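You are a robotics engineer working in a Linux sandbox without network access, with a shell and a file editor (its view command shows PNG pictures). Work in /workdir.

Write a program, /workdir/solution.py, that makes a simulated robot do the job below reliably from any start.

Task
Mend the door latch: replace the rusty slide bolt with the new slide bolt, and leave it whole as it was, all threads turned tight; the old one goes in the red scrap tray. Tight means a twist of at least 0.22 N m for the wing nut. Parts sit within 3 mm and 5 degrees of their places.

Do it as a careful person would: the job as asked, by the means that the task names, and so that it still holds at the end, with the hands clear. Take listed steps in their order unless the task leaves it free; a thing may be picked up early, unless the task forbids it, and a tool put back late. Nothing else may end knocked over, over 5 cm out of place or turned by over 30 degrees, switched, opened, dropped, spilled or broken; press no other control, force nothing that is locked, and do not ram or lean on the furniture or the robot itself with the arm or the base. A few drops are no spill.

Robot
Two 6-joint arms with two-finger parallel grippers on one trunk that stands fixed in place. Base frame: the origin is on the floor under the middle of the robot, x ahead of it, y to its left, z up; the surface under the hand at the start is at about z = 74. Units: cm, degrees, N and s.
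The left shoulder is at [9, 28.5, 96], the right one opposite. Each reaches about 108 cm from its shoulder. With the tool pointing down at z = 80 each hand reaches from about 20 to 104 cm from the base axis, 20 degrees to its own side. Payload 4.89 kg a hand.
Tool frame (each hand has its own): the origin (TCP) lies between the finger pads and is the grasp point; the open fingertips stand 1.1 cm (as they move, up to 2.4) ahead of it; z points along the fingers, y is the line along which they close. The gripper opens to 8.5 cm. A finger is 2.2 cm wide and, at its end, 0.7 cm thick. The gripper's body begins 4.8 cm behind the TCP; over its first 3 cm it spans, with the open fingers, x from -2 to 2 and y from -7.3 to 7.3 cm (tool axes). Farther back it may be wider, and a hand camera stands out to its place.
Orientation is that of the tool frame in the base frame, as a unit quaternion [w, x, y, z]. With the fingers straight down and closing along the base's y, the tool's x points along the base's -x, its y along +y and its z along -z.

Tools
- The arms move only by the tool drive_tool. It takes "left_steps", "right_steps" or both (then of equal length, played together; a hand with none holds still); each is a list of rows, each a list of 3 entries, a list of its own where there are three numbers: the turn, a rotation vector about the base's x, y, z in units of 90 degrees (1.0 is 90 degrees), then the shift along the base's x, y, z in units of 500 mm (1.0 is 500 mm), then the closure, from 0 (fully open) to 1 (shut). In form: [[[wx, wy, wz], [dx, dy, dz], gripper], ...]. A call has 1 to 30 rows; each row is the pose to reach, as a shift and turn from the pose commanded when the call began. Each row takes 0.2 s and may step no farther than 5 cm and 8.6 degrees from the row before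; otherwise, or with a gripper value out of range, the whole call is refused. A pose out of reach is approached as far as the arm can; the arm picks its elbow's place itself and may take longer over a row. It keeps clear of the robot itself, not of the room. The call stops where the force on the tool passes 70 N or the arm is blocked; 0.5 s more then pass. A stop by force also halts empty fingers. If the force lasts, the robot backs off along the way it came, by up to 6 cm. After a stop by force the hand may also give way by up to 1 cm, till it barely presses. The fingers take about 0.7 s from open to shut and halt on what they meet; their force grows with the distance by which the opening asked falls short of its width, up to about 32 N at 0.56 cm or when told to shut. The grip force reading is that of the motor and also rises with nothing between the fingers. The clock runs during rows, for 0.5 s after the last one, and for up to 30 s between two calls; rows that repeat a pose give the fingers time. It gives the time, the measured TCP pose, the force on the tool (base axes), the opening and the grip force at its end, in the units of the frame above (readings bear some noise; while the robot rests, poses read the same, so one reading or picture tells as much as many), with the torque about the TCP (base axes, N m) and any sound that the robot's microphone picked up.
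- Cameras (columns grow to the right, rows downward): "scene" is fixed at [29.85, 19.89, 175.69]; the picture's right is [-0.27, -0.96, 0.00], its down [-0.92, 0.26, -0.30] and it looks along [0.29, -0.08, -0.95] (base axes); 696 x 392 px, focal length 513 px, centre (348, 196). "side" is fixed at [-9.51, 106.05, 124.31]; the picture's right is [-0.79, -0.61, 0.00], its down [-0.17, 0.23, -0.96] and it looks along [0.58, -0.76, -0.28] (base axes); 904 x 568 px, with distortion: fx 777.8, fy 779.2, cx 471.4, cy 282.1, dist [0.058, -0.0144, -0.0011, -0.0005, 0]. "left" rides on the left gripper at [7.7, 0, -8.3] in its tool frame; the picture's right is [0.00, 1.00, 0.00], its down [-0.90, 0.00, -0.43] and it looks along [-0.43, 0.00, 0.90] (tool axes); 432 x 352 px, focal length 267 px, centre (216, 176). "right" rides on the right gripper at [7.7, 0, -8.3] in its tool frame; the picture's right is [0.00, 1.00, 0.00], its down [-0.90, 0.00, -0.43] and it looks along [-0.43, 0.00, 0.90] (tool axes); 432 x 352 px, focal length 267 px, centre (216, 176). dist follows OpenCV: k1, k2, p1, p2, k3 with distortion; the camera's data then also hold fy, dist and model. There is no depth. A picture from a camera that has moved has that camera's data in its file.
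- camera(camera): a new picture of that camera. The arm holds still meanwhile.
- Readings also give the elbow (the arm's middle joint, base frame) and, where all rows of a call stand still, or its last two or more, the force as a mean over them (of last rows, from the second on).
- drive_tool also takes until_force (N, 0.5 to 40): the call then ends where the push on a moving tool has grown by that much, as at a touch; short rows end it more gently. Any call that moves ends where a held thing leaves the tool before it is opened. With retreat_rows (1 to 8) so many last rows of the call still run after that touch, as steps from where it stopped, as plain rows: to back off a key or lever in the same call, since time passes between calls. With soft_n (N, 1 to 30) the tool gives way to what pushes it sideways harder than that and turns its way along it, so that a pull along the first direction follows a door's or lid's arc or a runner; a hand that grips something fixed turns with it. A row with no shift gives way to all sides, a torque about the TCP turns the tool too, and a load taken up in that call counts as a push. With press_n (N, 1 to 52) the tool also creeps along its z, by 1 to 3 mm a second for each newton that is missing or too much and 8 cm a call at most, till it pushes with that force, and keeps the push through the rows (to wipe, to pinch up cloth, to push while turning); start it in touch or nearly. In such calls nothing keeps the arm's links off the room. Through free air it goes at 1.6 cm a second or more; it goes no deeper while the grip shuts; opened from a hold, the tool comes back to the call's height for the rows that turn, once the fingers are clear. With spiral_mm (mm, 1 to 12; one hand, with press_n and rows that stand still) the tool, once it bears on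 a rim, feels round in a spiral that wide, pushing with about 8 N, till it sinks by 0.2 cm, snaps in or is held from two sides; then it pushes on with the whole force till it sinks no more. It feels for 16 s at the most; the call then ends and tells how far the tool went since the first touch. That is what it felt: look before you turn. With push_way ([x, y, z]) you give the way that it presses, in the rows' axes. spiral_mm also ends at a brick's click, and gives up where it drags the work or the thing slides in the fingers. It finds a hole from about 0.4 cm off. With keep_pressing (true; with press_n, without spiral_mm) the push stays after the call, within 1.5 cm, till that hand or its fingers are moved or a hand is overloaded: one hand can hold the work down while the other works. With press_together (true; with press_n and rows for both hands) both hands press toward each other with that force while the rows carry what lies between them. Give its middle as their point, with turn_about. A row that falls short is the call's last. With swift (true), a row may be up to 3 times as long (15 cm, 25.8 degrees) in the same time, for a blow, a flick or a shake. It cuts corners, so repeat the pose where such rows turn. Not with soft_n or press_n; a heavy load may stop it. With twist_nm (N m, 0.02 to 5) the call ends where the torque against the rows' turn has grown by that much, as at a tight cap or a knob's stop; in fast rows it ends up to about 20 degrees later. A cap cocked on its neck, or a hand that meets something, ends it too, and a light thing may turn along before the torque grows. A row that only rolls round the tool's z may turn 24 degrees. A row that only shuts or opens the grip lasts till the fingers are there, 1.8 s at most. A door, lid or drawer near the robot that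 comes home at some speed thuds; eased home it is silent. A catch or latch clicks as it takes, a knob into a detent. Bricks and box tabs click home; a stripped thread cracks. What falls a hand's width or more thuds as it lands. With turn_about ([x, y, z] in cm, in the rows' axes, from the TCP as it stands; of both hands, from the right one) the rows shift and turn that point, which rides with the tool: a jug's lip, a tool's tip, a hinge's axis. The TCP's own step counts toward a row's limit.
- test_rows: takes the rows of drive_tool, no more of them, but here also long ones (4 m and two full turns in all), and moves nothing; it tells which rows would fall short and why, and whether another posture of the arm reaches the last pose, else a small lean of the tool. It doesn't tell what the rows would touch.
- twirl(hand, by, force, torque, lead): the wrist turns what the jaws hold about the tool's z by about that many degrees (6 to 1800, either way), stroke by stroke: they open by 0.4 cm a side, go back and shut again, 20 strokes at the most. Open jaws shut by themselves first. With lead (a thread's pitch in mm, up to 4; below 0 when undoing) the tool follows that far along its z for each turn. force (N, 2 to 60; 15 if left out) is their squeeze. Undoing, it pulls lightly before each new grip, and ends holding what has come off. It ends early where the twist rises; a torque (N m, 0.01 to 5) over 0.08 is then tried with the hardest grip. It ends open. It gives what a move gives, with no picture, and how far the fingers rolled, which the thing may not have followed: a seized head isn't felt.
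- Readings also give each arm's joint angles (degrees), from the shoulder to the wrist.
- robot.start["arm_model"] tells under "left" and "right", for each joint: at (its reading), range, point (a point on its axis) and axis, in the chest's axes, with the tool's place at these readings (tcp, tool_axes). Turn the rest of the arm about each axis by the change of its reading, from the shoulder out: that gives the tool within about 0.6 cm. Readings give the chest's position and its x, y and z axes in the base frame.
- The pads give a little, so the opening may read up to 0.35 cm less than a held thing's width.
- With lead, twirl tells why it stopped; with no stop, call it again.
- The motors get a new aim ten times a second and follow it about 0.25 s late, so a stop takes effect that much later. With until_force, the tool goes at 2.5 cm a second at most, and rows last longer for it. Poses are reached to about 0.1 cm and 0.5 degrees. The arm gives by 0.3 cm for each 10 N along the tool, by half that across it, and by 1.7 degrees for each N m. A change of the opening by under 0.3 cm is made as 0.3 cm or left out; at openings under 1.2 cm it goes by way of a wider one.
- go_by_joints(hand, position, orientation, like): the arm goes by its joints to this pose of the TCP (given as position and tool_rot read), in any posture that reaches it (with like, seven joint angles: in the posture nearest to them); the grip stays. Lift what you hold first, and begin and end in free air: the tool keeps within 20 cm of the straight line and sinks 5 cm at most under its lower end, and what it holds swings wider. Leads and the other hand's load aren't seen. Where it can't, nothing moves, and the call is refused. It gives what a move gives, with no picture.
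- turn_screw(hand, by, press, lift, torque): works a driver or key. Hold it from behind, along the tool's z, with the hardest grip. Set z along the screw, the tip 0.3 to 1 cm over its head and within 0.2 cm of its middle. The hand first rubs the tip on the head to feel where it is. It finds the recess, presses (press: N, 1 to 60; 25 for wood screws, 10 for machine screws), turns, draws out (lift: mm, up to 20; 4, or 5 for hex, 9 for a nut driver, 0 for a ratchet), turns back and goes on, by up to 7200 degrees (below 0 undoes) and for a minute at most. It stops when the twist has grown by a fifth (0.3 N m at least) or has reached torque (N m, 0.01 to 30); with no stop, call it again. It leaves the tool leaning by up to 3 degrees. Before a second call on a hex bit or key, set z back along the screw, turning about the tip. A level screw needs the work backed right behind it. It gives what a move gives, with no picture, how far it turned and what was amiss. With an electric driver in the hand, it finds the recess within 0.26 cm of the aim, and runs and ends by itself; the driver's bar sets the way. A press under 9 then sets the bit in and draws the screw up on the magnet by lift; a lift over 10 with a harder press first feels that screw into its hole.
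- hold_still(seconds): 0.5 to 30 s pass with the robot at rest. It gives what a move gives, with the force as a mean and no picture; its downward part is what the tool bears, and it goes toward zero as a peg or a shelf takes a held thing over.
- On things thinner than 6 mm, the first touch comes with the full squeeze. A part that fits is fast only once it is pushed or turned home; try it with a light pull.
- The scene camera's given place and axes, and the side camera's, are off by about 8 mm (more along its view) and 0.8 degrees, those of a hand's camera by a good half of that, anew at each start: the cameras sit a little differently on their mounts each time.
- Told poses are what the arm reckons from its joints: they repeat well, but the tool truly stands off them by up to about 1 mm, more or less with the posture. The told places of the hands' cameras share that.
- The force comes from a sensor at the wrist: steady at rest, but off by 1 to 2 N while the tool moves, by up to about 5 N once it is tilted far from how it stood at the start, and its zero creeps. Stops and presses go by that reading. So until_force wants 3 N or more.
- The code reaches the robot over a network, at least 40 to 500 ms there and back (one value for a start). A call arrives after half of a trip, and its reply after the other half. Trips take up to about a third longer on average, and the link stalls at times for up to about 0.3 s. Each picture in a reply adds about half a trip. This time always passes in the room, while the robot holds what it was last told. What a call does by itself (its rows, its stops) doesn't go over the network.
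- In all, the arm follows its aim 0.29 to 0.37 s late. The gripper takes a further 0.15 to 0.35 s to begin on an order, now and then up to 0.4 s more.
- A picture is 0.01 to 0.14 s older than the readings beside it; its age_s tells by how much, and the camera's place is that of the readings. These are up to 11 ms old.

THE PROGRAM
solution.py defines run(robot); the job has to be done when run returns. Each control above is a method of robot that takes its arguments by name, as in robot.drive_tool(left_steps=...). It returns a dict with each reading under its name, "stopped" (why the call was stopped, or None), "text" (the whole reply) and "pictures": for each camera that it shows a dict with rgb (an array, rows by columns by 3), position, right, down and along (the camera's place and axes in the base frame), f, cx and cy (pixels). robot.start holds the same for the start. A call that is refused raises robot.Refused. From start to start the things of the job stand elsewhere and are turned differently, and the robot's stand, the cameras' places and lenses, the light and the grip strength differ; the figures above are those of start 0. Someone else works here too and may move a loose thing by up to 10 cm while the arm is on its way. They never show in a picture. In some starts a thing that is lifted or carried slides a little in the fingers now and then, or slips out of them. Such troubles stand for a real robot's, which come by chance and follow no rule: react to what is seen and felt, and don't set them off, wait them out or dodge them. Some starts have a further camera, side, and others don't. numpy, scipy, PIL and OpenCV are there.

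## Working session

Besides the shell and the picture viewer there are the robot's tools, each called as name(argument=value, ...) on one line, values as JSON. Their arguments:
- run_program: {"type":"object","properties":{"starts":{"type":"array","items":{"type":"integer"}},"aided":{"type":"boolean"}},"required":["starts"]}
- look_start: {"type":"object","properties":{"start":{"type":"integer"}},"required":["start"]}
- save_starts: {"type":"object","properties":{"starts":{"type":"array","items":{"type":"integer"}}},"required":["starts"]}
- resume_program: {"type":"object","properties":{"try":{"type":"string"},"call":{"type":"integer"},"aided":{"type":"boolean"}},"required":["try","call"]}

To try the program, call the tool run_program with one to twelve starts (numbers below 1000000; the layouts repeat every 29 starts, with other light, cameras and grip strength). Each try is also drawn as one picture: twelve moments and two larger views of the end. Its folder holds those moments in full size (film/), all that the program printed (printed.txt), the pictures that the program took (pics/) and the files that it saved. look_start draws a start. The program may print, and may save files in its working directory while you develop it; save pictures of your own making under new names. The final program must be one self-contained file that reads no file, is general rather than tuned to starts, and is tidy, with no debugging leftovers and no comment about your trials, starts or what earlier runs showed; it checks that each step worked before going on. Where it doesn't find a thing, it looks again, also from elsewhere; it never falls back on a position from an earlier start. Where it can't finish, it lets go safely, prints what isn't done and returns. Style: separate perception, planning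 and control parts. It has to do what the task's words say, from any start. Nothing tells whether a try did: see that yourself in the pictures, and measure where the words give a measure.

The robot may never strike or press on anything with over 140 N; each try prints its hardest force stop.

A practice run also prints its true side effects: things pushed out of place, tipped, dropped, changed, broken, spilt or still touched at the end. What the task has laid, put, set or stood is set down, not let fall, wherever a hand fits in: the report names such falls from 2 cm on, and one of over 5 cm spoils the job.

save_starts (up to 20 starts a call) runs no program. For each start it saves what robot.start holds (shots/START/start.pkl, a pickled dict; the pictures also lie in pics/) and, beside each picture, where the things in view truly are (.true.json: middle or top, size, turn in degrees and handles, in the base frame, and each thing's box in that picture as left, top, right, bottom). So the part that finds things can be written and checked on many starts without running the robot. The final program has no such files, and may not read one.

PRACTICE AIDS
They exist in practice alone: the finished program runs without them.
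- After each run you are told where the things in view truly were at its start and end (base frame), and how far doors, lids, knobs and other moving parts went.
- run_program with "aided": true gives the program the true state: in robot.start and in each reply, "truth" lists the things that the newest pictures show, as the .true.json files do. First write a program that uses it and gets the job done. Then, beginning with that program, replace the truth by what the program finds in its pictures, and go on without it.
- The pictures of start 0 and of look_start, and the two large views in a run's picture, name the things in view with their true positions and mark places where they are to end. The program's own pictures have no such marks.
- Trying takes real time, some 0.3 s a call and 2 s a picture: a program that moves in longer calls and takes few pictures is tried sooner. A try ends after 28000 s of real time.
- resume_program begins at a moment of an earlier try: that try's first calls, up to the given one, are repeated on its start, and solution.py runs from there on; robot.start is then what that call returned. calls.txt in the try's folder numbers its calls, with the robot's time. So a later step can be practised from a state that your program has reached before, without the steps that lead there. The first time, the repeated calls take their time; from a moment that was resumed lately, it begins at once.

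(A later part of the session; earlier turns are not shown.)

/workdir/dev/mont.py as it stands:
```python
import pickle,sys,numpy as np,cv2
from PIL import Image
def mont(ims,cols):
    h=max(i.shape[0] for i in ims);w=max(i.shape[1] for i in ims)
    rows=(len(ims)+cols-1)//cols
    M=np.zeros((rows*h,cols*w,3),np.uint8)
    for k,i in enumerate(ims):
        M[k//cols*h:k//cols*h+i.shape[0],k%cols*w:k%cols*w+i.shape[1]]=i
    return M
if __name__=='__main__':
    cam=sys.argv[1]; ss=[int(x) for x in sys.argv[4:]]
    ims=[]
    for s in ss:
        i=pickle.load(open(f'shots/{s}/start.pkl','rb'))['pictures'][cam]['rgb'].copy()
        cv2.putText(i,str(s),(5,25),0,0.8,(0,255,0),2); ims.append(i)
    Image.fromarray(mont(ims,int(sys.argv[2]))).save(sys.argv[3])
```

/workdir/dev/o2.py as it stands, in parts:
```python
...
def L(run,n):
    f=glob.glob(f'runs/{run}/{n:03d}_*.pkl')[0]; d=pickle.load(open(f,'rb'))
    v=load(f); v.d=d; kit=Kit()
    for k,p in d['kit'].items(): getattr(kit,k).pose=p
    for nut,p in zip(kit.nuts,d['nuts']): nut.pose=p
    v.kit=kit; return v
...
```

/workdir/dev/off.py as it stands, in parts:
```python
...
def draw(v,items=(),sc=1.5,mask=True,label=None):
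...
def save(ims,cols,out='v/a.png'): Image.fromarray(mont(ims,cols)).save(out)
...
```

```bash
cd /workdir; cat src/40_planning.py src/50_control.py
```

```text
# ---------------------------------------------------------------------------
# Planning: places, grasps and paths
# ---------------------------------------------------------------------------

# A held thing can slide this far before it leaves the fingers; it is carried that much higher.
MOST_SLIDE = 2.4
MOST_YAW = 125.0
MOST_LEAN = 50.0
# Behind the latch stands the leaflet.  Things swing only up to this far behind its middle.
FRONT_OF_LEAFLET = 8.0


class Terrain:
    """How high the known things stand, each widened by a margin."""

    CELL = 0.2
    CORNER = np.array([0.0, -80.0])
    SIZE = np.array([600, 800])

    def __init__(self, things, margin):
        heights = np.full(self.SIZE, TABLE, np.float32)
        for thing in things:
            points = transform(thing.pose, thing.shape.surface)
            np.maximum.at(heights, self.cells(points), points[:, 2])
        width = 2 * round(margin / self.CELL) + 1
        self.heights = cv2.dilate(
            heights, cv2.getStructuringElement(cv2.MORPH_ELLIPSE, (width, width)))

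    def cells(self, points):
        index = np.rint((points[:, :2] - self.CORNER) / self.CELL).astype(int)
        return tuple(np.clip(index, 0, self.SIZE - 1).T)

    def headroom(self, shape, place):
        """How far a shape at that place could sink before it touches."""
        points = transform(place, shape.surface)
        return (points[:, 2] - self.heights[self.cells(points)]).min()


class Place:
    """Where a thing is to go, and how it is set down there.

    It may first touch up to `gap` above its place; each of the `shifts` is one try.
    A `rim` round the place stands that much higher.
    """

    gap = MOST_SLIDE - 0.2
    rim = 0.0
    shifts = [(0, 0, 0)] * 2
    exact = False

    def __init__(self, kit, thing):
        self.kit, self.thing = kit, thing
        self.anchor = kit.board

    def offsets(self, grasp):
        """The poses, relative to the anchor, in which the thing may be set down; best first."""
        raise NotImplementedError

    def holds(self):
        """Whether the thing is there."""
        raise NotImplementedError


class Seat(Place):
    """A part's own place on the latch."""

    gap = 0.4
    shifts = [(0, 0, 0)] + [(x, y, 0) for x, y in [*circle(0, 0, 0.07, 4), *circle(0, 0, 0.14, 6)]]
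    exact = True

    def __init__(self, kit, thing, offset):
        super().__init__(kit, thing)
        self.offset = offset

    @property
    def pose(self):
        return self.anchor.pose @ self.offset

    def offsets(self, grasp):
        return [self.offset]

    def holds(self, tolerance=0.17):
        return (distance(self.thing.pose, self.pose) < tolerance
                and angle_between(self.thing.pose, self.pose) < 2.5)


class Stud(Seat):
    """A wing nut's place.  The nut is set down on the start of the thread."""

    gap = 0.25

    def __init__(self, kit, nut, side):
        super().__init__(kit, nut, pose(side * STUD_OFFSET, 0, NUT_SEAT))
        self.tight = False

    def offsets(self, grasp):
        """The hand stands upright, with a clockwise half turn ahead of it."""
        offset = raised(self.offset, THREAD_START - NUT_SEAT) @ pose(yaw=90 - yaw_of(grasp.hand))
        return [offset] if tilt_of(grasp.hand) < 5 else []

    def carries(self):
        """Whether the nut is on this stud at all."""
        local = inverse(self.pose) @ self.thing.pose
        return np.hypot(*local[:2, 3]) < 0.4 and abs(local[2, 3]) < 1.2 and tilt_of(local) < 15

    def holds(self, tolerance=0.2):
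        return self.tight and distance(self.thing.pose, self.pose) < tolerance


class Scrap(Place):
    """The floor of the scrap tray."""

    rim = TRAY_RIM - TRAY_FLOOR

    def __init__(self, kit, thing):
        super().__init__(kit, thing)
        self.anchor = kit.tray

    def offsets(self, grasp):
        return [pose(z=TRAY_FLOOR, yaw=yaw) for yaw in (90, -90)]

    def holds(self):
        corners = transform(inverse(self.anchor.pose) @ self.thing.pose, self.thing.shape.corners)
        return np.all(np.abs(corners[:, :2]) < TRAY_HALF_SIZE) and corners[:, 2].min() < 1.0


class Spot(Place):
    """Free table in front of the latch, near a wished point and away from shunned ones."""

    def __init__(self, kit, thing, wish, shunned=()):
        super().__init__(kit, thing)
        self.wish, self.shunned = wish, shunned

    def point(self):
        room = max(np.hypot(*self.thing.shape.corners[:, :2].T).max() + 1.5, 5.0)
        taken = np.vstack([transform(inverse(self.anchor.pose) @ other.pose, other.shape.points)
                           for other in self.kit.besides(self.thing)] + list(self.shunned))
        points = patch(np.arange(-31, -12), np.arange(-26, 27), 0)
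        gaps = np.array([np.hypot(*(taken - point)[:, :2].T).min() for point in points])
        costs = np.hypot(*(points[:, :2] - self.wish).T) + 100 * np.maximum(room - gaps, 0)
        return points[costs.argmin()]

    def offsets(self, grasp):
        """The thing is set down as upright as the hand can lean for."""
        axis, offsets = np.cross(grasp.hand[:3, 2], (0, 0, 1)) + 1e-9, []
        for excess in {max(tilt_of(grasp.hand) - lean, 0) for lean in (MOST_LEAN - 2, 35)}:
            tipped = nudged(np.eye(4), turn=np.radians(excess) * axis / np.linalg.norm(axis))
            tipped = raised(tipped, -transform(tipped, self.thing.shape.corners)[:, 2].min())
            offsets += [pose(*self.point, yaw) @ tipped for yaw in both_ways(45, 90, 135) + [180]]
        return sorted(offsets, key=lambda offset: round(tilt_of(offset)))

    def holds(self):
        corners = transform(inverse(self.anchor.pose) @ self.thing.pose, self.thing.shape.corners)
        return (tilt_of(self.thing.pose) < 4 and abs(self.thing.pose[2, 3] - TABLE) < 0.2
                and corners[:, 0].max() < -10.0)


def headroom_of(grasp, hand, terrain):
    """How far the gripper stays above the terrain: on its way in, and once it has shut."""
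    wide, shut = (gripper_shape(opening, True) for opening in (grasp.opening, grasp.width))
    return min(terrain.headroom(wide, hand @ pose(z=1.5)), terrain.headroom(wide, hand),
               terrain.headroom(shut, hand))


def improvised_grasps(thing, terrain):
    """Grasps for a thing that lies tipped over or hemmed in, as deep as the terrain allows."""
    for pinch, way in itertools.product(thing.pinches, (1, -1)):
        contacts = transform(thing.pose, pinch)
        x, y, z = way * (contacts[1] - contacts[0])
        yaw, slope = np.degrees([np.arctan2(-x, y), np.arctan2(z, np.hypot(x, y))])
        rolls = {roll for roll in (0, round(slope / 2), round(slope)) if abs(slope - roll) < 25}
        for roll, lean, aside, play in itertools.product(
                rolls, both_ways(15, 33, 46), both_ways(0.4, 0.8), (1.5, 0.7)):
            hand = pose(*contacts.mean(0), yaw, 0, roll) @ pose(pitch=lean) @ pose(aside, 0, 1.4)
            if tilt_of(hand) > MOST_LEAN or abs(yaw_of(hand)) > MOST_YAW:
                continue
            width = round(abs(hand[:3, 1] @ (x, y, z)), 1)
            grasp = Grasp(hand, pinch.mean(0), width, play=play)
            hand = raised(hand, max(-headroom_of(grasp, hand, terrain), 0))
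            bite = bite_of(thing, inverse(thing.pose) @ hand, pinch, width)
            if bite > 0:
                drawback = 25 + 0.3 * abs(slope - roll) + 100 * max(0.5 - bite, 0) - 8 * play
                yield Grasp(inverse(thing.pose) @ hand, grasp.pinch, width, drawback, play)


def bite_of(thing, hand, pinch, width):
    """How far within the pads a pinch lies; 0 if they would shut on something else first."""
    x, y, z = transform(inverse(hand), thing.shape.surface).T
    tip = fingertip_level(width)
    if np.any((np.abs(x) < PAD_HALF + 0.1) & (z > tip - 0.1) & (np.abs(y) > width / 2 + 0.3)):
        return 0.0
    x, _, z = transform(inverse(hand), pinch).T
    return min(z.min() - tip, PAD_HALF - np.abs(x).max())


def transfers(place, grasp_in_use=None):
    """The ways to bring a thing to a place, as (grasp, offset, hand poses); best first."""
    thing, ways = place.thing, []
    terrain = Terrain(place.kit.besides(thing), 0.2)
    grasps = [grasp_in_use] if grasp_in_use else list(thing.grasps)
    if not (grasp_in_use or place.exact):
        grasps += improvised_grasps(thing, terrain)
    for grasp in grasps:
        start = thing.pose @ grasp.hand
        misses = sum(distance(start, miss) < 0.6 and angle_between(start, miss) < 12
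                     for miss in thing.misses)
        for rank, offset in enumerate(place.offsets(grasp)):
            hands = [place.anchor.pose @ offset @ grasp.hand] + ([] if grasp_in_use else [start])
            if all(abs(yaw_of(hand)) <= MOST_YAW and tilt_of(hand) <= MOST_LEAN for hand in hands):
                cost = grasp.drawback + 30 * misses + rank + 2 * tilt_of(offset) + sum(
                    0.5 * tilt_of(hand) + 0.1 * max(abs(yaw_of(hand)) - 80, 0) for hand in hands)
                ways.append((cost, grasp, offset, hands))
    for _, grasp, offset, hands in sorted(ways, key=lambda way: way[0]):
        if all(headroom_of(grasp, hand, terrain) > -0.02 for hand in hands):
            yield grasp, offset, hands


def route(start, goal, front):
    """The corners of a way that turns and goes sideways only at x up to `front`."""
    return [start, *(nudged(end, (min(front - end[0, 3], 0), 0, 0)) for end in (start, goal)), goal]


def carrying_path(place, held, width, start, goal):
    """Hand poses from above start to above goal that keep the held thing low, but clear."""
    kit, thing = place.kit, place.thing
    terrain = Terrain(kit.besides(thing), 1.5)
    gripper = gripper_shape(width, True)
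    middle = pose(*transform(held, thing.shape.middle))
    front = kit.board.pose[0, 3] + FRONT_OF_LEAFLET - thing.shape.radius
    corners = route(start @ middle, goal @ middle, front)
    hands = [start] + [frame @ inverse(middle) for frame in spread(corners, 1.5, 6)]
    heights = np.array([hand[2, 3] + max(MOST_SLIDE - terrain.headroom(thing.shape, hand @ held),
                                         1.0 - terrain.headroom(gripper, hand)) for hand in hands])
    heights[-1] = max(heights[-1], goal[2, 3] + place.rim + MOST_SLIDE)
    heights = np.minimum(np.maximum.accumulate(heights), np.maximum.accumulate(heights[::-1])[::-1])
    index = np.arange(len(hands))
    return [raised(hand, (heights - 1.5 * np.abs(index - k)).max() - hand[2, 3])
            for k, hand in enumerate(hands)]


# ---------------------------------------------------------------------------
# Control: one arm
#
# The hand's frame is the tool's, turned over: its z points up along the
# fingers, and at yaw 0 its camera is on the robot's side.
# ---------------------------------------------------------------------------

WIDE = 8.52
SHUT = 0.0
MOST_ROWS = 30


class Setback(Exception):
    """A step went wrong, and may be tried again."""


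class Arm:
    """Drives one arm, and keeps track of the pose and opening that it was last told."""

    def __init__(self, robot, side):
        self.robot, self.side = robot, side
        self.readings = robot.start
        self.mount = Mount(inverse(self.hand) @ camera_pose(robot.start["pictures"][side]))
        self.aim, self.opening = self.hand, WIDE

    @property
    def hand(self):
        w, x, y, z = self.readings[f"{self.side}_tool_rot"]
        hand = pose(*self.readings[f"{self.side}_position"])
        hand[:3, :3] = Rotation.from_quat([x, y, z, w]).as_matrix() @ np.diag([-1, 1, -1])
        return hand

    @property
    def width(self):
        return self.readings[f"{self.side}_width"]

    @property
    def force(self):
        return np.array(self.readings[f"{self.side}_ft_force"])

    @property
    def twist(self):
        return self.readings[f"{self.side}_moment"][2]

    def look(self):
        picture = self.robot.camera(camera=self.side)["pictures"][self.side]
        return View(picture, self.mount, self.hand, self.width)

    def rows(self, steps):
        """The robot's rows for steps of (pose, opening), as arguments of a call."""
        rows, before = [], np.zeros(3)
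        for goal, opening in steps:
            turn = Rotation.from_matrix(goal[:3, :3] @ self.aim[:3, :3].T).as_rotvec(degrees=True)
            if np.linalg.norm(turn - before) > 270:
                turn *= 1 - 360 / np.linalg.norm(turn)
            before = turn
            shift = goal[:3, 3] - self.aim[:3, 3]
            rows.append([(turn / 90).tolist(), (shift / 50).tolist(), 1 - opening / WIDE])
        return {f"{self.side}_steps": rows}

    def reaches(self, goal):
        steps = [(between(self.aim, goal, share), self.opening) for share in (0.5, 1)]
        return "fall short" not in self.robot.test_rows(**self.rows(steps))["text"]

    def drive(self, *legs, **limits):
        """Play legs of (poses, opening).  Returns why the robot stopped on the way, or None."""
        steps = [(goal, opening) for poses, opening in legs for goal in poses]
        for first in range(0, len(steps), MOST_ROWS):
            batch = steps[first:first + MOST_ROWS]
            self.readings = self.robot.drive_tool(**self.rows(batch), **limits)
            self.opening = batch[-1][1]
            if self.readings["stopped"]:
                hand, line = self.hand, spread([self.aim, *(goal for goal, _ in batch)], 0.03, 0.4)
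                self.aim = min([self.aim, *line],
                               key=lambda p: distance(p, hand) + 0.05 * angle_between(p, hand))
                return self.readings["stopped"]
            self.aim = batch[-1][0]
        return None

    def move(self, *corners, stride=4.0, opening=None):
        """Go through free air by these corners, and make up for what the arm ends off."""
        opening = self.opening if opening is None else opening
        for _ in range(3):
            poses = spread([self.aim, *corners], stride)
            stopped = self.drive((poses + poses[-1:], opening))
            if stopped or np.linalg.norm(self.force) > 15:
                raise Setback(stopped or "the hand met something on its way")
            off = self.hand[:3, 3] - self.aim[:3, 3]
            if np.linalg.norm(off) < 0.17 and angle_between(self.hand, self.aim) < 1.0:
                self.aim = nudged(self.aim, 0.3 * off,
                                  (0, 0, 0.3 * np.radians(yaw_of(self.hand) - yaw_of(self.aim))))
                return
            self.aim, corners = self.hand, corners[-1:]

    def feel(self, goal, force, stride):
        """Go straight to a pose, but stop at that much force.  Tells whether it stopped."""
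        poses = spread([self.aim, goal], stride)
        return self.drive((poses, self.opening), until_force=force) is not None

    def set_opening(self, opening):
        self.drive(([self.aim] * 3, opening))

    def holds(self, width):
        return self.opening == SHUT and -0.35 < self.width - width < 0.4 and self.width > 0.2
```

```bash
cd /workdir; cat src/60_job.py
```

```text
# ---------------------------------------------------------------------------
# The job
# ---------------------------------------------------------------------------

TRAVEL_HEIGHT = TABLE + 14.0
HIGH = TABLE + 31.0
NEAR_EDGE = 28.0
HOVER = 4.0
NUT_GRIP = 2.72
CLEAR_OF_WINGS = 4.8
TIGHT = 0.45
ATTEMPTS = 7


class Failure(Exception):
    """The job can't go on."""


class Hands:
    """The two arms, of which one works while the other waits at the side."""

    def __init__(self, robot, kit):
        self.robot, self.kit = robot, kit
        self.arms = {side: Arm(robot, side) for side in ("left", "right")}
        self.latch_for = {}
        self.arm = None

    def use(self, side):
        """Each arm has its own idea of the latch's place, since each reckons a little off."""
        if self.arm is not self.arms[side]:
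            self.park()
            self.arm = self.arms[side]
            self.kit.board.pose = self.latch_for.get(side, self.kit.board.pose)
        return self.arm

    def use_for(self, y):
        return self.use("left" if y > -1.0 else "right")

    def park(self):
        if self.arm is not None:
            self.travel(pose(42, 50 if self.arm.side == "left" else -50, HIGH), WIDE)
            self.arm = None

    @property
    def front(self):
        board = self.kit.board.pose
        return np.inf if board is None else board[0, 3] + FRONT_OF_LEAFLET - 2

    def travel(self, goal, opening):
        """Bring the empty hand up, over and down to a pose."""
        arm = self.arm
        if arm.aim[2, 3] < TRAVEL_HEIGHT - 0.5:
            arm.move(raised(arm.aim, TRAVEL_HEIGHT - arm.aim[2, 3]))
        above = raised(goal, max(TRAVEL_HEIGHT - goal[2, 3], 0))
        arm.move(*route(arm.aim, above, self.front), goal, opening=opening)

    def look_from(self, x, y, z, yaw):
        """A view from there, or from as near as the arm gets while clear of the leaflet."""
        shoulder = np.array([0.0, 40.0 if self.arm.side == "left" else -40.0])
        back = shoulder - (x, y)
        for step in range(0, 30, 2):
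            spot = (x, y) + step * back / np.linalg.norm(back)
            goal = pose(*spot, np.clip(TRAVEL_HEIGHT + 2 * (spot[0] - self.front), z, HIGH), yaw)
            if self.arm.reaches(goal):
                break
        self.travel(goal, WIDE)
        return self.arm.look().blank_out(self.kit.leaflet)


class Finder:
    """Moves the cameras about to find the things."""

    def __init__(self, hands):
        self.hands, self.kit = hands, hands.kit

    def hints(self, thing, centre, radius):
        """Where the scene camera suggests that a thing lies, likeliest first."""
        self.hands.park()
        picture = self.hands.robot.camera(camera="scene")["pictures"]["scene"]
        views = [View(picture).blank_out(self.kit.leaflet).blank_out(self.kit.tray)]
        others = self.kit.besides(thing)
        turns = turns_of(thing)
        starts = search(views, thing, others, centre, radius, turns, (TABLE,) * 2, 0.6, keep=20)
        places = [fit(views, thing, start, others, FLAT, (4, 3, 2)) for start in starts
                  if NEAR_EDGE < start[0, 3] < self.hands.front + 18]
        return sorted(places, key=lambda place: -support(views, thing, place, others)
                      - 0.3 * colour_share(views, thing, place))[:3]

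    def survey(self):
        """Find the latch, the tray and the new bolt, and learn how the hands' cameras sit."""
        hands, kit = self.hands, self.kit
        for side in hands.arms:
            hands.use(side)
        hints = self.hints(kit.shut_latch, (65, 0), 35)
        grid = [pose(x, y) for x in (70, 50) for y in (0, 20, -20)]
        if not any(self.measure_latch(guess) for guess in hints + grid):
            raise Failure("the latch was not found")
        for thing in (kit.tray, kit.new_bolt):
            self.locate(thing, self.hints(thing, kit.board.pose[:2, 3] - (5, 0), 50))

    def measure_latch(self, guess):
        """Fit the latch's place and each hand camera's mount to views from several sides."""
        hands, kit, latch = self.hands, self.kit, self.kit.shut_latch
        x, y = guess[:2, 3]
        hands.use_for(y)
        overviews = [hands.look_from(x - 4, y, HIGH, 0)]
        starts = search(overviews, latch, (), (x, y), 14, turns_of(latch), (TABLE,) * 2, 0.3, 4)
        _, place = best_fit(overviews, latch, starts, (), FLAT)
        if place is None or colour_share(overviews, latch, place) < 0.5:
            return False
        kit.board.pose = place
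        for side in sorted(hands.arms, key=lambda side: side != hands.arm.side):
            mount, views = hands.use(side).mount, []
            mount.error = np.eye(4)
            x, y = place[:2, 3]
            for dx, dy, dz, yaw in ((0, 0, 8, 0), (-2, -6, 0, 0), (-2, 6, 0, 0), (0, 0, 0, 90),
                                    (0, 0, 0, -90)):
                views.append(hands.look_from(x + dx, y + dy, TRAVEL_HEIGHT + dz, yaw))
                place = fit(views, latch, place, (), FLAT, (14, 10, 7, 5, 3, 2), mount=mount)
            if support(views, latch, place) < 0.55:
                kit.board.pose, hands.latch_for = None, {}
                return False
            kit.board.pose = hands.latch_for[side] = place
            overviews.append(views[0])
        kit.cover.pose = place @ pose(z=COVER_SEAT)
        kit.old_bolt.pose = place @ pose(0, BOLT_Y, BOLT_SEAT)
        for nut, side in zip(kit.nuts, (-1, 1)):
            nut.pose = place @ pose(side * STUD_OFFSET, 0, NUT_SEAT)
        kit.leaflet.pose = leaflet_pose(overviews, kit)
        return True

    def locate(self, thing, hints=None):
        """Measure a thing's pose: where it should be, and failing that all over the table."""
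        for guess in [thing.pose] if hints is None else hints:
            if self.confirm(thing, guess):
                return
        last = (self.kit.board.pose if thing.pose is None else thing.pose)[:2, 3]
        grid = patch((-26, -12, 2), range(-42, 43, 14), 0)[:, :2] + self.kit.board.pose[:2, 3]
        for centre in sorted([last, *grid], key=lambda point: np.linalg.norm(point - last)):
            self.hands.use_for(centre[1])
            views = [self.hands.look_from(*centre, TABLE + 24, yaw) for yaw in (-45, 45)]
            found = recognise(views, thing, self.kit, centre)
            if found is not None and self.confirm(thing, found):
                return
        raise Failure(f"the {thing.name} was not found")

    def confirm(self, thing, guess):
        """Look at a guessed pose from two sides; follow the thing if it lies farther off."""
        hands, kit = self.hands, self.kit
        for _ in range(3):
            x, y, _ = transform(guess, thing.shape.middle)
            if hands.arm is None or not hands.arm.reaches(pose(x - 6, y, TRAVEL_HEIGHT)):
                hands.use_for(y)
            height = max(TRAVEL_HEIGHT, TABLE + 1.4 * thing.shape.radius)
            across = wrapped(yaw_of(guess), 180)
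            views = [hands.look_from(x, y, height, yaw)
                     for yaw in (across - np.copysign(75, across), across)]
            found = recognise(views, thing, kit, (x, y), guess)
            if found is None:
                return False
            thing.pose = found
            if distance(found, guess) < 3 and abs(wrapped(yaw_of(found) - across, 180)) < 25:
                self.check_latch(views)
                return True
            guess = found
        return True

    def check_latch(self, views):
        """Correct the latch's place for the arm's present posture, if the views show it well."""
        board = self.kit.board
        if np.hypot(*(self.hands.arm.hand - board.pose)[:2, 3]) < 8:
            others = self.kit.besides(board)
            score, place = best_fit(views, board, [self.hands.latch_for[self.hands.arm.side]],
                                    others, SLIGHT, (4, 3, 2))
            if score > LIKELY:
                board.pose = place


class Wrench:
    """Turns a wing nut on its stud by half turns, with the fingers on its hub."""

    def __init__(self, arm, stud, height):
        self.arm, self.stud, self.height = arm, stud, height

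    def hand_at(self, yaw):
        return pose(*self.stud.pose[:2, 3], TABLE + self.height + NUT_GRIP, yaw)

    def grip_again(self, yaw):
        """Let go, roll to that yaw and grip the hub."""
        arm = self.arm
        level = self.hand_at(yaw_of(arm.aim))
        rolls = spread([level, self.hand_at(yaw)], 1, 23)
        stopped = arm.drive(([arm.aim, level], CLEAR_OF_WINGS), (rolls, CLEAR_OF_WINGS),
                            (rolls[-1:] * 2, SHUT))
        if stopped or not 1.3 < arm.width < 2.3:
            raise Setback(stopped or "the wing nut is not between the fingers")

    def turn(self, yaw, step=23, **limits):
        """Turn the gripped nut to that yaw.  Tells whether the turn was stopped."""
        arm = self.arm
        start = yaw_of(arm.aim)
        rolls = spread([arm.aim, arm.aim @ pose(yaw=yaw - start)], 1, step)
        stopped = arm.drive((rolls, SHUT), **limits)
        risen = (yaw_of(arm.aim) - start) / 360 * THREAD_PITCH
        self.height = np.clip(self.height + risen, NUT_SEAT, THREAD_START + 0.1)
        return stopped is not None

    def wind_back(self):
        """Grip the nut again, with as long a clockwise turn ahead as the wrist allows."""
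        yaw = yaw_of(self.arm.aim)
        self.grip_again(yaw + 180 if yaw + 180 < MOST_YAW else yaw)

    def turn_in(self, angle):
        if yaw_of(self.arm.aim) - angle < -98:
            self.wind_back()
        self.turn(yaw_of(self.arm.aim) - angle)

    def on_thread(self):
        """Whether the gripped nut stays on under a light pull; if not, it is lifted off."""
        before = self.arm.aim
        stays = self.arm.feel(raised(before, 0.7), 4, 0.1)
        if stays:
            self.arm.drive(([before], SHUT))
        return stays

    def undo(self):
        """Unscrew the gripped nut; it ends in the fingers, off its thread."""
        if self.height > THREAD_START - 0.15:
            self.turn_in(40)  # A nut that has barely caught the thread jams when turned back.
        for _ in range(24):
            self.turn(90)
            if self.height > THREAD_START - 0.01 and not self.on_thread():
                return
            self.grip_again(-90)
        raise Setback("the wing nut does not come off")

    def start(self, held):
        """Catch the thread with the held nut, which rests on it.  Tells whether it caught."""
        arm = self.arm
        axis = pose(*(arm.aim @ held)[:3, 3], yaw_of(arm.aim))
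        pressed = raised(axis, -0.12)
        frames = spread([axis, pressed, pose(*pressed[:3, 3], -90)], 1)
        arm.drive(([frame @ inverse(axis) @ arm.aim for frame in frames], SHUT), twist_nm=0.3)
        return self.on_thread()

    def do_up(self):
        """Screw the started nut down and tighten it.  Tells whether it got tight."""
        for _ in range(20):
            self.wind_back()
            near_seat = self.height < NUT_SEAT + 0.2
            if self.turn(-90, 8 if near_seat else 23, twist_nm=0.2) and self.tighten():
                return True
        return False

    def tighten(self):
        """Turn on in small steps till the twist stays high enough, or turns out to be low."""
        arm = self.arm
        for _ in range(80):
            self.turn_in(3)
            twists = [arm.twist]
            while len(twists) < 3 and np.mean(twists) > TIGHT:
                arm.set_opening(SHUT)
                twists.append(arm.twist)
            if np.mean(twists) > TIGHT:
                return True
            if yaw_of(arm.aim) < -90 and abs(arm.twist) < 0.1:
                return False
        return False


class Job:
    """Takes the latch apart and puts it together again, checking each step."""

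    def __init__(self, robot):
        self.kit = kit = Kit()
        self.hands = Hands(robot, kit)
        self.finder = Finder(self.hands)
        self.studs = [Stud(kit, nut, side) for nut, side in zip(kit.nuts, (-1, 1))]
        self.channel = Seat(kit, kit.new_bolt, pose(0, BOLT_Y, BOLT_SEAT))
        self.cover_seat = Seat(kit, kit.cover, pose(z=COVER_SEAT))
        self.wishes = {kit.nuts[0]: (-14, -14), kit.nuts[1]: (-21, -15), kit.cover: (-19, 0),
                       kit.old_bolt: (-20, -20), kit.new_bolt: (-20, 20)}
        self.held = None

    def steps(self):
        return [("finding the things", self.finder.survey),
                ("taking off the wing nuts", self.take_off_nuts),
                ("taking off the cover", self.take_off_cover),
                ("putting the rusty bolt in the tray", self.scrap_old_bolt),
                ("fitting the new bolt and the cover", self.fit_bolt_and_cover),
                ("tightening the wing nuts", self.put_on_nuts),
                ("checking the latch", self.check)]

    def take_off_nuts(self):
        for nut in self.kit.nuts:
            self.bring(self.spot(nut))

    def take_off_cover(self):
        self.bring(self.spot(self.kit.cover))

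    def scrap_old_bolt(self):
        self.finder.locate(self.kit.old_bolt)
        self.bring(Scrap(self.kit, self.kit.old_bolt))

    def fit_bolt_and_cover(self):
        for _ in range(3):
            self.bring(self.channel)
            self.bring(self.cover_seat)
            self.finder.locate(self.kit.new_bolt)
            if self.channel.holds(0.25):
                return
            self.take_off_cover()
        raise Failure("the new bolt does not stay in its place")

    def put_on_nuts(self):
        for stud in self.studs:
            self.bring(stud)

    def check(self):
        for seat in (self.cover_seat, self.channel):
            self.finder.locate(seat.thing)
            if not seat.holds(0.3):
                raise Failure(f"the {seat.thing.name} has shifted")

    def spot(self, thing, shunned=()):
        return Spot(self.kit, thing, self.wishes[thing], shunned)

    def bring(self, place):
        """Bring a thing to a place, from wherever it is or falls, till it is seen there."""
        thing = place.thing
        for attempt in range(ATTEMPTS + 1):
            try:
                self.use_arm_for(place)
                if place.anchor is self.kit.tray:
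                    self.finder.locate(place.anchor)
                self.finder.locate(thing)
                if place.holds():
                    return
                if attempt < ATTEMPTS:
                    self.use_arm_for(place)
                    self.transfer(place)
            except Setback as setback:
                print(f"{thing.name}: {setback}")
            self.let_go()
        raise Failure(f"the {thing.name} did not get to its place")

    def use_arm_for(self, place):
        y = place.anchor.pose[1, 3]
        if place.thing is self.kit.new_bolt or place.thing is self.kit.old_bolt:
            y = (y + place.thing.middle[1]) / 2
        self.hands.use_for(y)

    def plan(self, place, arms, grasp_in_use=None):
        """The first of the arms that reaches far enough, with its grasp and offset; or None."""
        ways = list(itertools.islice(transfers(place, grasp_in_use), 20))
        for arm, (grasp, offset, hands) in itertools.product(arms, ways):
            if all(arm.reaches(raised(hand, HOVER)) for hand in hands):
                return arm, grasp, offset
        return None

    def transfer(self, place):
        """One go at it.  A thing that can't go straight there is first laid on the table."""
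        thing, hands = place.thing, self.hands
        arms = sorted(hands.arms.values(), key=lambda arm: arm is not hands.arm)
        way = None if place.exact and tilt_of(thing.pose) > 5 else self.plan(place, arms)
        if way is None:
            place = self.spot(thing)
            way = self.plan(place, arms)
        if way is None:
            raise Setback("there is no way to grip it")
        arm, grasp, offset = way
        hands.use(arm.side)
        self.pick(thing, grasp)
        shunned = []
        while not self.put(place, grasp, offset):
            if isinstance(place, Spot):
                shunned.append(offset[:3, 3])
            place = self.spot(thing, shunned)
            way = self.plan(place, [arm], grasp)
            if way is None or len(shunned) > 2:
                raise Setback("there is no room to set it down")
            offset = way[2]

    def pick(self, thing, grasp):
        """Grip a thing, and unscrew it if it is a nut on a stud."""
        arm, others = self.hands.arm, self.kit.besides(thing)
        self.hands.travel(thing.pose @ grasp.hand @ pose(z=HOVER), grasp.opening)
        play = (0.3, 0.3, 1e-4, 1e-4, 1e-4, 3)
        score, seen = best_fit([arm.look()], thing, [thing.pose], others, play, (5, 3, 2))
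        if score < LIKELY - 0.1 or distance(seen, thing.pose) > 0.5:
            raise Setback("it is no longer where it was")
        thing.pose = seen

        stud = next((stud for stud in self.studs if stud.thing is thing and stud.carries()), None)
        hand = thing.pose @ grasp.hand
        if stud:
            stud.tight, wrench = False, Wrench(arm, stud, thing.pose[2, 3] - TABLE)
            hand = wrench.hand_at(yaw_of(hand))
        arm.move(hand @ pose(z=HOVER - 1))
        if arm.feel(hand, 5, 0.4) and distance(arm.aim, hand) > 0.3:
            thing.misses.append(hand)
            raise Setback("the fingers met something on their way down")
        arm.set_opening(SHUT)
        if not arm.holds(grasp.width):
            thing.misses.append(hand)
            raise Setback("the fingers missed it")

        if stud:
            wrench.undo()
            self.held = inverse(grasp.hand)
        else:
            aside = transform(inverse(arm.hand) @ thing.pose, grasp.pinch)[1]
            centred = nudged(thing.pose, -aside * arm.hand[:3, 1])
            score, seen = best_fit([arm.look()], thing, [centred], others, play, (5, 3, 2))
            self.held = inverse(arm.hand) @ (seen if score > LIKELY else centred)
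        thing.pose = arm.hand @ self.held

    def expect_in_hand(self, thing, grasp):
        thing.pose = self.hands.arm.hand @ self.held
        if not self.hands.arm.holds(grasp.width):
            raise Setback("it slipped in the fingers")

    def carry(self, place, grasp, offset):
        """Lift the held thing and take it to just above its place."""
        arm, thing = self.hands.arm, place.thing
        goal = place.anchor.pose @ offset @ inverse(self.held)
        path = carrying_path(place, self.held, grasp.width, arm.aim, goal)
        try:
            if arm.feel(path[0], 14, 0.5):
                raise Setback("it is stuck")
            arm.move(*path)
        finally:
            self.expect_in_hand(thing, grasp)

    def put(self, place, grasp, offset):
        """Carry the held thing to a place and lower it in.  Tells whether it got there."""
        arm, thing, tray = self.hands.arm, place.thing, self.kit.tray
        self.carry(place, grasp, offset)
        for shift in place.shifts:
            view = arm.look()
            if place.exact:
                score, seen = pose_in_hand(view, thing, thing.pose)
                if score < LIKELY:
                    return False
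                thing.pose, self.held = seen, inverse(arm.hand) @ seen
                self.finder.check_latch([view])
            elif place.anchor is tray and colour_share([view], tray, tray.pose) < 0.5:
                return False

            goal = nudged(place.anchor.pose @ offset, shift)
            hand = goal @ inverse(self.held)
            try:
                arm.move(raised(hand, arm.aim[2, 3] - hand[2, 3]))
                touched = arm.feel(raised(hand, -0.8), 3, 0.2)
            finally:
                self.expect_in_hand(thing, grasp)
            if touched and thing.pose[2, 3] < goal[2, 3] + place.gap and self.fasten(place):
                self.held = None
                return True
            arm.move(raised(arm.aim, 0.9))
            self.expect_in_hand(thing, grasp)
        return False

    def fasten(self, place):
        """Screw a nut on and tighten it; other things need nothing.  Tells whether it stays."""
        if isinstance(place, Stud):
            wrench = Wrench(self.hands.arm, place, THREAD_START - THREAD_PITCH / 2)
            if not wrench.start(self.held):
                return False
            self.held, place.thing.pose = None, place.pose
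            place.tight = wrench.do_up()
            place.thing.pose = wrench.hand_at(yaw_of(self.hands.arm.aim) - 90) @ pose(z=-NUT_GRIP)
        return True

    def let_go(self):
        """Set down whatever is held, open the fingers and draw them back."""
        arm = self.hands.arm
        if arm is None or arm.opening == WIDE:
            return
        if self.held is not None and arm.width > 0.2:
            arm.feel(raised(arm.aim, -10), 3, 0.3)
        self.held = None
        if arm.opening == SHUT:
            arm.set_opening(max(arm.width + 1.5, 2.5))
        arm.drive((spread([arm.aim, arm.aim @ pose(z=HOVER)], 1.5), arm.opening))


def run(robot):
    job = Job(robot)
    steps = job.steps()
    try:
        while steps:
            steps[0][1]()
            steps.pop(0)
        print("The latch is mended.")
    except (Failure, Setback, robot.Refused) as trouble:
        print(f"Stopped: {trouble}.  Not done: {'; '.join(name for name, _ in steps)}.")
    try:
        job.let_go()
        job.hands.park()
    except (Setback, robot.Refused) as trouble:
        print(f"The hand could not be parked: {trouble}.")
```

```bash
cd /workdir; cat dev/o2.py dev/sm.py dev/ed.py dev/pk.py; ls runs | tail -30; ls runs/016_start302 | tail -20
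```

```text
# offline helpers for runs made with dev/wrap.py
exec(open('dev/off.py').read())
exec(open('src/40_planning.py').read())
NAMES = {"wing nut": "wing nut", "cover": "latch cover", "rusty bolt": "rusty slide bolt", "new bolt": "new slide bolt", "scrap tray": "red scrap tray"}
def L(run,n):
    f=glob.glob(f'runs/{run}/{n:03d}_*.pkl')[0]; d=pickle.load(open(f,'rb'))
    v=load(f); v.d=d; kit=Kit()
    for k,p in d['kit'].items(): getattr(kit,k).pose=p
    for nut,p in zip(kit.nuts,d['nuts']): nut.pose=p
    v.kit=kit; return v
def vs(v,thing,P):
    ts=[t for t in v.truth if t['name']==NAMES[thing.name] and 'centre' in t]
    if P is None or not ts: return 'none'
    mid=transform(P,thing.shape.middle); t=min(ts,key=lambda t:np.linalg.norm(mid-t['centre']))
    return 'err %s yaw %.1f tilt %.1f/%.1f'%(mid-t['centre'],wrapped(yaw_of(P)-t['yaw']-90,thing.period),tilt_of(P),t['tilt'])
import sys,glob,re
# compact summary of the logs of one run
for d in sorted(glob.glob(f'runs/{sys.argv[1]}_start*'),key=lambda d:int(d.split('start')[1])):
    print('==',d)
    for l in open(d+'/log.txt'):
        l=l.strip(); show=False
        if ' raised ' in l and not re.search(r'\] (bring|locate) raised',l): show=True
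        if 'INJECT' in l or 'REFUSED' in l or 'Traceback' in l or 'left the tool' in l: show=True
        if re.search(r'\] (put .* False|start False|do_up False|tighten False|measure_latch False|recognise .* None|plan .* None)',l): show=True
        m=re.search(r'pose_in_hand (.*?) (\d\.\d\d) \((.*?)\) expected \((.*?)\)(?: err \[(.*?)\] yaw (\S+))?',l)
        if m:
            a,b=[[float(x.strip('yt')) for x in m[k].split()] for k in (3,4)]
            e=[float(x) for x in m[5].split()] if m[5] else [0,0,0]
            if float(m[2])<.45 or b[2]-a[2]>.3 or max(map(abs,e))>.3 or a[4]>2:
                print('   ',l[:l.index(']')+1],'inhand',m[1],m[2],'slid %.2f dxy %.2f %.2f tilt %.1f'%(b[2]-a[2],a[0]-b[0],a[1]-b[1],a[4]),'err',e,m[6])
        m=re.search(r'\] locate (.*?) \(.* t(\S+)\) err \[(.*?)\] yaw (\S+) truetilt (\S+)',l)
        if m:
            e=[float(x) for x in m[3].split()]
            if 'tray' in m[1]: e=e[:2]
            if max(map(abs,e))>.3 or abs(float(m[4]))>3 or float(m[5])>2 or float(m[2])>2: show=True
        if show: print('   ',re.sub(r' cpu.*','',l)[:170])
def sub(p,a,b):
    s=open(p).read(); assert s.count(a)==1,(p,a,s.count(a)); open(p,'w').write(s.replace(a,b))
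def span(p,a,z,b):
    s=open(p).read(); assert s.count(a)==1,(p,a,s.count(a)); i=s.index(a); j=s.index(z,i) if z else len(s); open(p,'w').write(s[:i]+b+s[j:])
G,M,R,P,C,J=['src/'+f for f in '10_geometry.py 20_models.py 30_perception.py 40_planning.py 50_control.py 60_job.py'.split()]
import pickle,sys,numpy as np,cv2
from PIL import Image
sys.path.insert(0,'dev')
from mont import mont
# usage: pk.py out cols scale files...
ims=[]
for f in sys.argv[4:]:
    if f.endswith('.pkl'):
        d=pickle.load(open(f,'rb')); i=(list(d['pictures'].values())[0] if 'pictures' in d else d)['rgb']
    else: i=np.array(Image.open(f).convert('RGB'))
    sc=float(sys.argv[3]); i=cv2.resize(i,None,fx=sc,fy=sc,interpolation=cv2.INTER_CUBIC)
    cv2.putText(i,f.split('/')[-1][:-4],(5,20),0,0.6,(0,255,0),2); ims.append(i)
Image.fromarray(mont(ims,int(sys.argv[2]))).save(sys.argv[1])
013_start113
013_start115
013_start118
013_start120
013_start123
014_start123
015_start10
015_start100
015_start102
015_start103
015_start111
015_start118
015_start123
015_start201
015_start202
015_start204
015_start205
015_start207
016_start300
016_start301
016_start302
016_start303
016_start304
016_start305
016_start306
016_start307
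016_start308
016_start309
016_start310
016_start311
057_locate_l.pkl
058_locate_r.pkl
059_locate_r.pkl
060_locate_l.pkl
061_locate_l.pkl
062_locate_r.pkl
063_locate_r.pkl
064_locate_l.pkl
065_locate_l.pkl
066_locate_l.pkl
067_locate_l.pkl
068_locate_l.pkl
069_locate_l.pkl
calls.txt
film
film.png
log.txt
pics
printed.txt
solution.py
```

```bash
cd /workdir; cat dev/off.py; ls runs/016_start302 | grep confirm; grep -n "INJECT\|recognise\|best_fit\|locate \|raised" runs/016_start302/log.txt | sed -n 1,80p | cut -c1-190
```

```text
import sys,pickle,glob,time,json,numpy as np,cv2
from PIL import Image
sys.path.insert(0,'dev')
from mont import mont
for f in sorted(glob.glob('src/[0-3]*.py')): exec(compile(open(f).read(),f,'exec'))
np.set_printoptions(precision=2,suppress=True,linewidth=200)
def hand_of(st,side):
    q=st[side+'_tool_rot']; H=pose(*st[side+'_position']); H[:3,:3]=Rotation.from_quat([*q[1:],q[0]]).as_matrix()@np.diag([-1,1,-1]); return H
def load(f,mount=None):
    d=pickle.load(open(f,'rb')); side,p=list(d['pictures'].items())[0]
    if side=='scene': v=View(p)
    else:
        H=hand_of(d['state'],side); m=Mount(d['told'] if 'told' in d else inverse(H)@camera_pose(p))
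        if d.get('mount') is not None: m.error=d['mount']
        v=View(p,mount or m,H,d['state'][side+'_width'])
    v.truth=d.get('truth'); v.name=f; return v
def true(v,name,shape):
    o=[]
    for t in v.truth:
        if t['name']==name and 'centre' in t: o.append(pose(*t['centre'],t['yaw']+90)@pose(*-shape.middle))
    return o
def show(P): return '(%.2f %.2f %.2f y%.1f t%.1f)'%(*P[:3,3],yaw_of(P),tilt_of(P))
def draw(v,items=(),sc=1.5,mask=True,label=None):
    im=cv2.resize(v.rgb.astype(np.uint8),None,fx=sc,fy=sc,interpolation=cv2.INTER_CUBIC)
    if mask:
        m=cv2.resize(v.free,im.shape[1::-1],interpolation=0); cs,_=cv2.findContours(m,cv2.RETR_LIST,cv2.CHAIN_APPROX_NONE); cv2.drawContours(im,cs,-1,(255,0,255),1)
    for th,P in items:
        _,px,n,w=v.seen_edges(th,P,[])
        for a,b in zip(px,n):
            t=np.array([-b[1],b[0]])*1.5; cv2.line(im,tuple((((a-t+.5)*sc-.5)*16).astype(int)),tuple((((a+t+.5)*sc-.5)*16).astype(int)),(0,255,255),1,cv2.LINE_AA,4)
    cv2.putText(im,label or v.name.split('start')[-1][:-4],(5,18),0,0.55,(0,255,0),2)
    return im
def save(ims,cols,out='v/a.png'): Image.fromarray(mont(ims,cols)).save(out)
STARTS=[0,5,10,11,14,16,19,21,31,44]
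def files(s,pat): return sorted(glob.glob(f'runs/010_start{s}/*{pat}*.pkl'))
def mounts(s):
    M=pickle.load(open('dev/mounts.pkl','rb')); o={}
    for side in 'lr': o[side]=Mount(); o[side].error=M[s,side][0]; o[side].latch=M[s,side][1]
    return o
def ld(s,pat,i=0):
    f=files(s,pat)[i]; return load(f,mounts(s).get(f[-5]))
def err(P,T,sym=360):
    return '[%.2f %.2f %.2f y%.1f t%.1f]'%(*(P[:3,3]-T[:3,3]),wrapped(yaw_of(P)-yaw_of(T),sym),tilt_of(P))
014_confirm_r.pkl
015_confirm_r.pkl
017_confirm_l.pkl
018_confirm_l.pkl
019_confirm_l.pkl
020_confirm_l.pkl
022_confirm_l.pkl
023_confirm_l.pkl
028_confirm_l.pkl
029_confirm_l.pkl
7:[6 11] best_fit   latch n4 0.70 (64.41 0.51 74.00 y-0.1 t0.0) cpu 0.1
44:[51 50] best_fit   leaflet n8 0.78 (81.00 -6.63 74.00 y0.6 t0.0) cpu 0.1
54:[59 62] best_fit   scrap tray n1 0.63 (65.50 -27.60 74.44 y179.9 t0.3) cpu 0.0
55:[59 62] best_fit   scrap tray n8 0.66 (65.51 -27.65 74.47 y-0.1 t1.6) cpu 0.1
56:[59 62] recognise scrap tray (65.69 -27.80 74.00 y-0.1 t0.0) cpu 0.6
57:[59 62] locate scrap tray (65.69 -27.80 74.00 y-0.1 t0.0) err [ 0.19 -0.3   0.  ] yaw -0.1 truetilt 0.0 cpu 0.6
65:[67 73] best_fit   new bolt n1 0.79 (47.67 21.66 74.04 y-60.8 t0.5) cpu 0.0
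66:[67 73] recognise new bolt (47.67 21.66 74.00 y-60.8 t0.0) cpu 0.0
67:[67 73] locate new bolt (47.67 21.66 74.00 y-60.8 t0.0) err [-0.03 -0.04  0.  ] yaw 0.2 truetilt 0.0 cpu 0.1
72:[74 81] best_fit   wing nut n1 0.72 (60.11 0.02 77.71 y0.5 t0.7) cpu 0.0
73:[74 81] recognise wing nut (60.10 -0.02 77.72 y-0.2 t0.0) cpu 0.0
74:[74 81] best_fit   latch n1 0.83 (64.52 -0.03 74.00 y-0.1 t0.0) cpu 0.0
75:[74 81] locate wing nut (60.10 -0.02 77.72 y-0.2 t0.0) err [ 0.   -0.02 -0.02] yaw -0.2 truetilt 0.0 cpu 0.1
79:[78 85] best_fit   wing nut n1 0.76 (60.11 -0.00 77.72 y-0.6 t0.0) cpu 0.0
117:[112 199] INJECT wing nut 7 13 (55.33 -7.02 78.38 y-0.1 t0.1)
121:[115 204] put raised Setback('it slipped in the fingers')
128:[124 213] best_fit   wing nut n1 0.29 (55.68 -6.74 80.80 y0.5 t12.0) cpu 0.0
129:[124 213] best_fit   wing nut n8 0.32 (52.78 -14.02 73.43 y112.6 t9.5) cpu 0.1
130:[124 213] best_fit   wing nut n12 0.36 (53.93 -12.87 75.03 y85.6 t89.1) cpu 0.1
131:[124 213] recognise wing nut None cpu 1.0
137:[131 225] best_fit   wing nut n0 0.00 None cpu 0.0
138:[131 225] best_fit   wing nut n8 0.28 (54.16 -13.70 74.25 y84.5 t5.6) cpu 0.1
139:[131 225] best_fit   wing nut n12 0.31 (54.21 -15.28 75.28 y97.2 t108.7) cpu 0.1
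140:[131 225] recognise wing nut None cpu 1.0
146:[138 238] best_fit   wing nut n0 0.00 None cpu 0.0
147:[138 238] best_fit   wing nut n8 0.34 (64.49 -9.01 79.66 y1.0 t30.8) cpu 0.1
148:[138 238] best_fit   wing nut n12 0.55 (55.21 -8.03 75.29 y179.6 t76.6) cpu 0.1
149:[138 238] recognise wing nut (55.21 -8.03 75.29 y179.6 t76.6) cpu 1.0
154:[145 244] best_fit   wing nut n1 0.18 (55.14 -8.12 75.00 y177.3 t81.0) cpu 0.0
155:[145 244] best_fit   wing nut n8 0.26 (52.95 -14.42 73.67 y137.2 t13.6) cpu 0.1
156:[145 244] best_fit   wing nut n12 0.37 (54.56 -14.96 75.24 y98.3 t104.3) cpu 0.1
157:[145 244] recognise wing nut None cpu 1.1
163:[152 256] best_fit   wing nut n0 0.00 None cpu 0.0
164:[152 256] best_fit   wing nut n8 0.30 (52.60 -13.76 74.01 y114.0 t19.9) cpu 0.1
165:[152 256] best_fit   wing nut n12 0.35 (54.47 -15.09 75.53 y103.0 t99.7) cpu 0.1
166:[152 256] recognise wing nut None cpu 1.1
172:[159 268] best_fit   wing nut n0 0.00 None cpu 0.0
173:[159 268] best_fit   wing nut n8 0.21 (54.95 -11.68 77.13 y104.1 t10.6) cpu 0.1
174:[159 268] best_fit   wing nut n12 0.39 (65.08 -5.49 79.97 y49.6 t131.6) cpu 0.1
175:[159 268] recognise wing nut None cpu 1.2
181:[166 281] best_fit   wing nut n0 0.00 None cpu 0.0
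182:[166 281] best_fit   wing nut n8 0.27 (64.67 -3.28 79.34 y19.5 t2.5) cpu 0.1
183:[166 281] best_fit   wing nut n12 0.22 (76.39 -20.08 74.78 y91.7 t90.9) cpu 0.1
184:[166 281] recognise wing nut None cpu 1.2
190:[173 293] best_fit   wing nut n0 0.00 None cpu 0.0
191:[173 293] best_fit   wing nut n8 0.37 (49.24 -12.44 78.93 y-2.4 t5.9) cpu 0.1
192:[173 293] best_fit   wing nut n12 0.09 (46.28 -8.53 81.18 y-114.1 t136.7) cpu 0.1
193:[173 293] recognise wing nut None cpu 1.1
199:[180 305] best_fit   wing nut n0 0.00 None cpu 0.0
200:[180 305] best_fit   wing nut n8 0.38 (50.17 -15.16 78.20 y-8.6 t2.2) cpu 0.1
201:[180 305] best_fit   wing nut n12 0.24 (47.18 -21.98 79.20 y-55.3 t146.2) cpu 0.1
202:[180 305] recognise wing nut None cpu 1.1
208:[187 316] best_fit   wing nut n0 0.00 None cpu 0.0
209:[187 316] best_fit   wing nut n8 0.45 (56.32 5.73 75.64 y0.5 t10.9) cpu 0.1
210:[187 316] best_fit   wing nut n12 0.42 (54.96 13.50 77.15 y164.1 t98.8) cpu 0.1
211:[187 316] recognise wing nut None cpu 1.2
217:[194 326] best_fit   wing nut n0 0.00 None cpu 0.0
218:[194 326] best_fit   wing nut n8 0.27 (51.85 -16.20 77.27 y116.2 t21.2) cpu 0.1
219:[194 326] best_fit   wing nut n12 0.31 (53.47 -24.96 74.89 y-174.5 t98.6) cpu 0.1
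220:[194 326] recognise wing nut None cpu 1.1
226:[201 337] best_fit   wing nut n0 0.00 None cpu 0.0
227:[201 337] best_fit   wing nut n8 0.34 (56.31 7.24 74.91 y12.0 t0.1) cpu 0.1
228:[201 337] best_fit   wing nut n12 0.33 (64.04 7.07 77.15 y-5.7 t95.2) cpu 0.1
229:[201 337] recognise wing nut None cpu 1.1
235:[208 348] best_fit   wing nut n0 0.00 None cpu 0.0
236:[208 348] best_fit   wing nut n8 0.27 (54.66 -16.34 79.17 y168.2 t15.3) cpu 0.1
237:[208 348] best_fit   wing nut n12 0.31 (59.44 -18.99 76.69 y88.9 t101.3) cpu 0.1
238:[208 348] recognise wing nut None cpu 1.0
244:[215 359] best_fit   wing nut n0 0.00 None cpu 0.0
245:[215 359] best_fit   wing nut n8 0.28 (50.77 2.60 80.23 y145.3 t4.6) cpu 0.1
246:[215 359] best_fit   wing nut n12 0.30 (46.56 23.51 74.72 y79.5 t87.9) cpu 0.1
247:[215 359] recognise wing nut None cpu 1.1
253:[222 370] best_fit   wing nut n0 0.00 None cpu 0.0
254:[222 370] best_fit   wing nut n8 0.30 (50.07 -16.71 77.80 y1.0 t11.9) cpu 0.1
255:[222 370] best_fit   wing nut n12 0.25 (46.94 -24.57 79.46 y-15.3 t149.4) cpu 0.1
256:[222 370] recognise wing nut None cpu 1.0
262:[229 379] best_fit   wing nut n0 0.00 None cpu 0.0
263:[229 379] best_fit   wing nut n8 0.33 (57.11 16.30 78.87 y89.5 t11.0) cpu 0.1
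264:[229 379] best_fit   wing nut n12 0.26 (48.83 19.77 74.50 y155.6 t87.5) cpu 0.1
265:[229 379] recognise wing nut None cpu 1.1
```

```bash
cd /workdir; cat > /tmp/t7.py <<'E'
exec(open('dev/o2.py').read())
run='016_start302'
ims=[]
for n in (22,23,24,25,28,29):
    v=L(run,n)
    t=[t for t in v.truth if t['name']=='wing nut']
    print(n,[(np.round(x['centre'],2),x['yaw'],x['tilt'],x.get('size')) for x in t if 'centre' in x])
    ims.append(draw(v,[],1.5))
save(ims,3)
print(t)
E
python3 /tmp/t7.py
```

```text
22 [(array([ 53.1, -14.5,  74.8]), -115.0, 90, [4.2, 1.7, 2.2]), (array([68.9,  0. , 78.8]), -90.0, 0, [4.2, 1.7, 2.2])]
23 [(array([ 53.1, -14.5,  74.8]), -115.0, 90, [4.2, 1.7, 2.2]), (array([68.9,  0. , 78.8]), -90.0, 0, [4.2, 1.7, 2.2])]
24 [(array([ 53.1, -14.5,  74.8]), -115.0, 90, [4.2, 1.7, 2.2]), (array([68.9,  0. , 78.8]), -90.0, 0, [4.2, 1.7, 2.2])]
25 [(array([ 53.1, -14.5,  74.8]), -115.0, 90, [4.2, 1.7, 2.2]), (array([68.9,  0. , 78.8]), -90.0, 0, [4.2, 1.7, 2.2])]
28 [(array([ 53.1, -14.5,  74.8]), -115.0, 90, [4.2, 1.7, 2.2]), (array([68.9,  0. , 78.8]), -90.0, 0, [4.2, 1.7, 2.2])]
29 [(array([ 53.1, -14.5,  74.8]), -115.0, 90, [4.2, 1.7, 2.2]), (array([68.9,  0. , 78.8]), -90.0, 0, [4.2, 1.7, 2.2])]
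[{'name': 'wing nut', 'centre': [53.1, -14.5, 74.8], 'size': [4.2, 1.7, 2.2], 'yaw': -115.0, 'tilt': 90, 'foot_top_z': [73.4, 76.3]}, {'name': 'wing nut', 'centre': [68.9, 0.0, 78.8], 'size': [4.2, 1.7, 2.2], 'yaw': -90.0, 'tilt': 0, 'foot_top_z': [77.7, 79.8]}]
```

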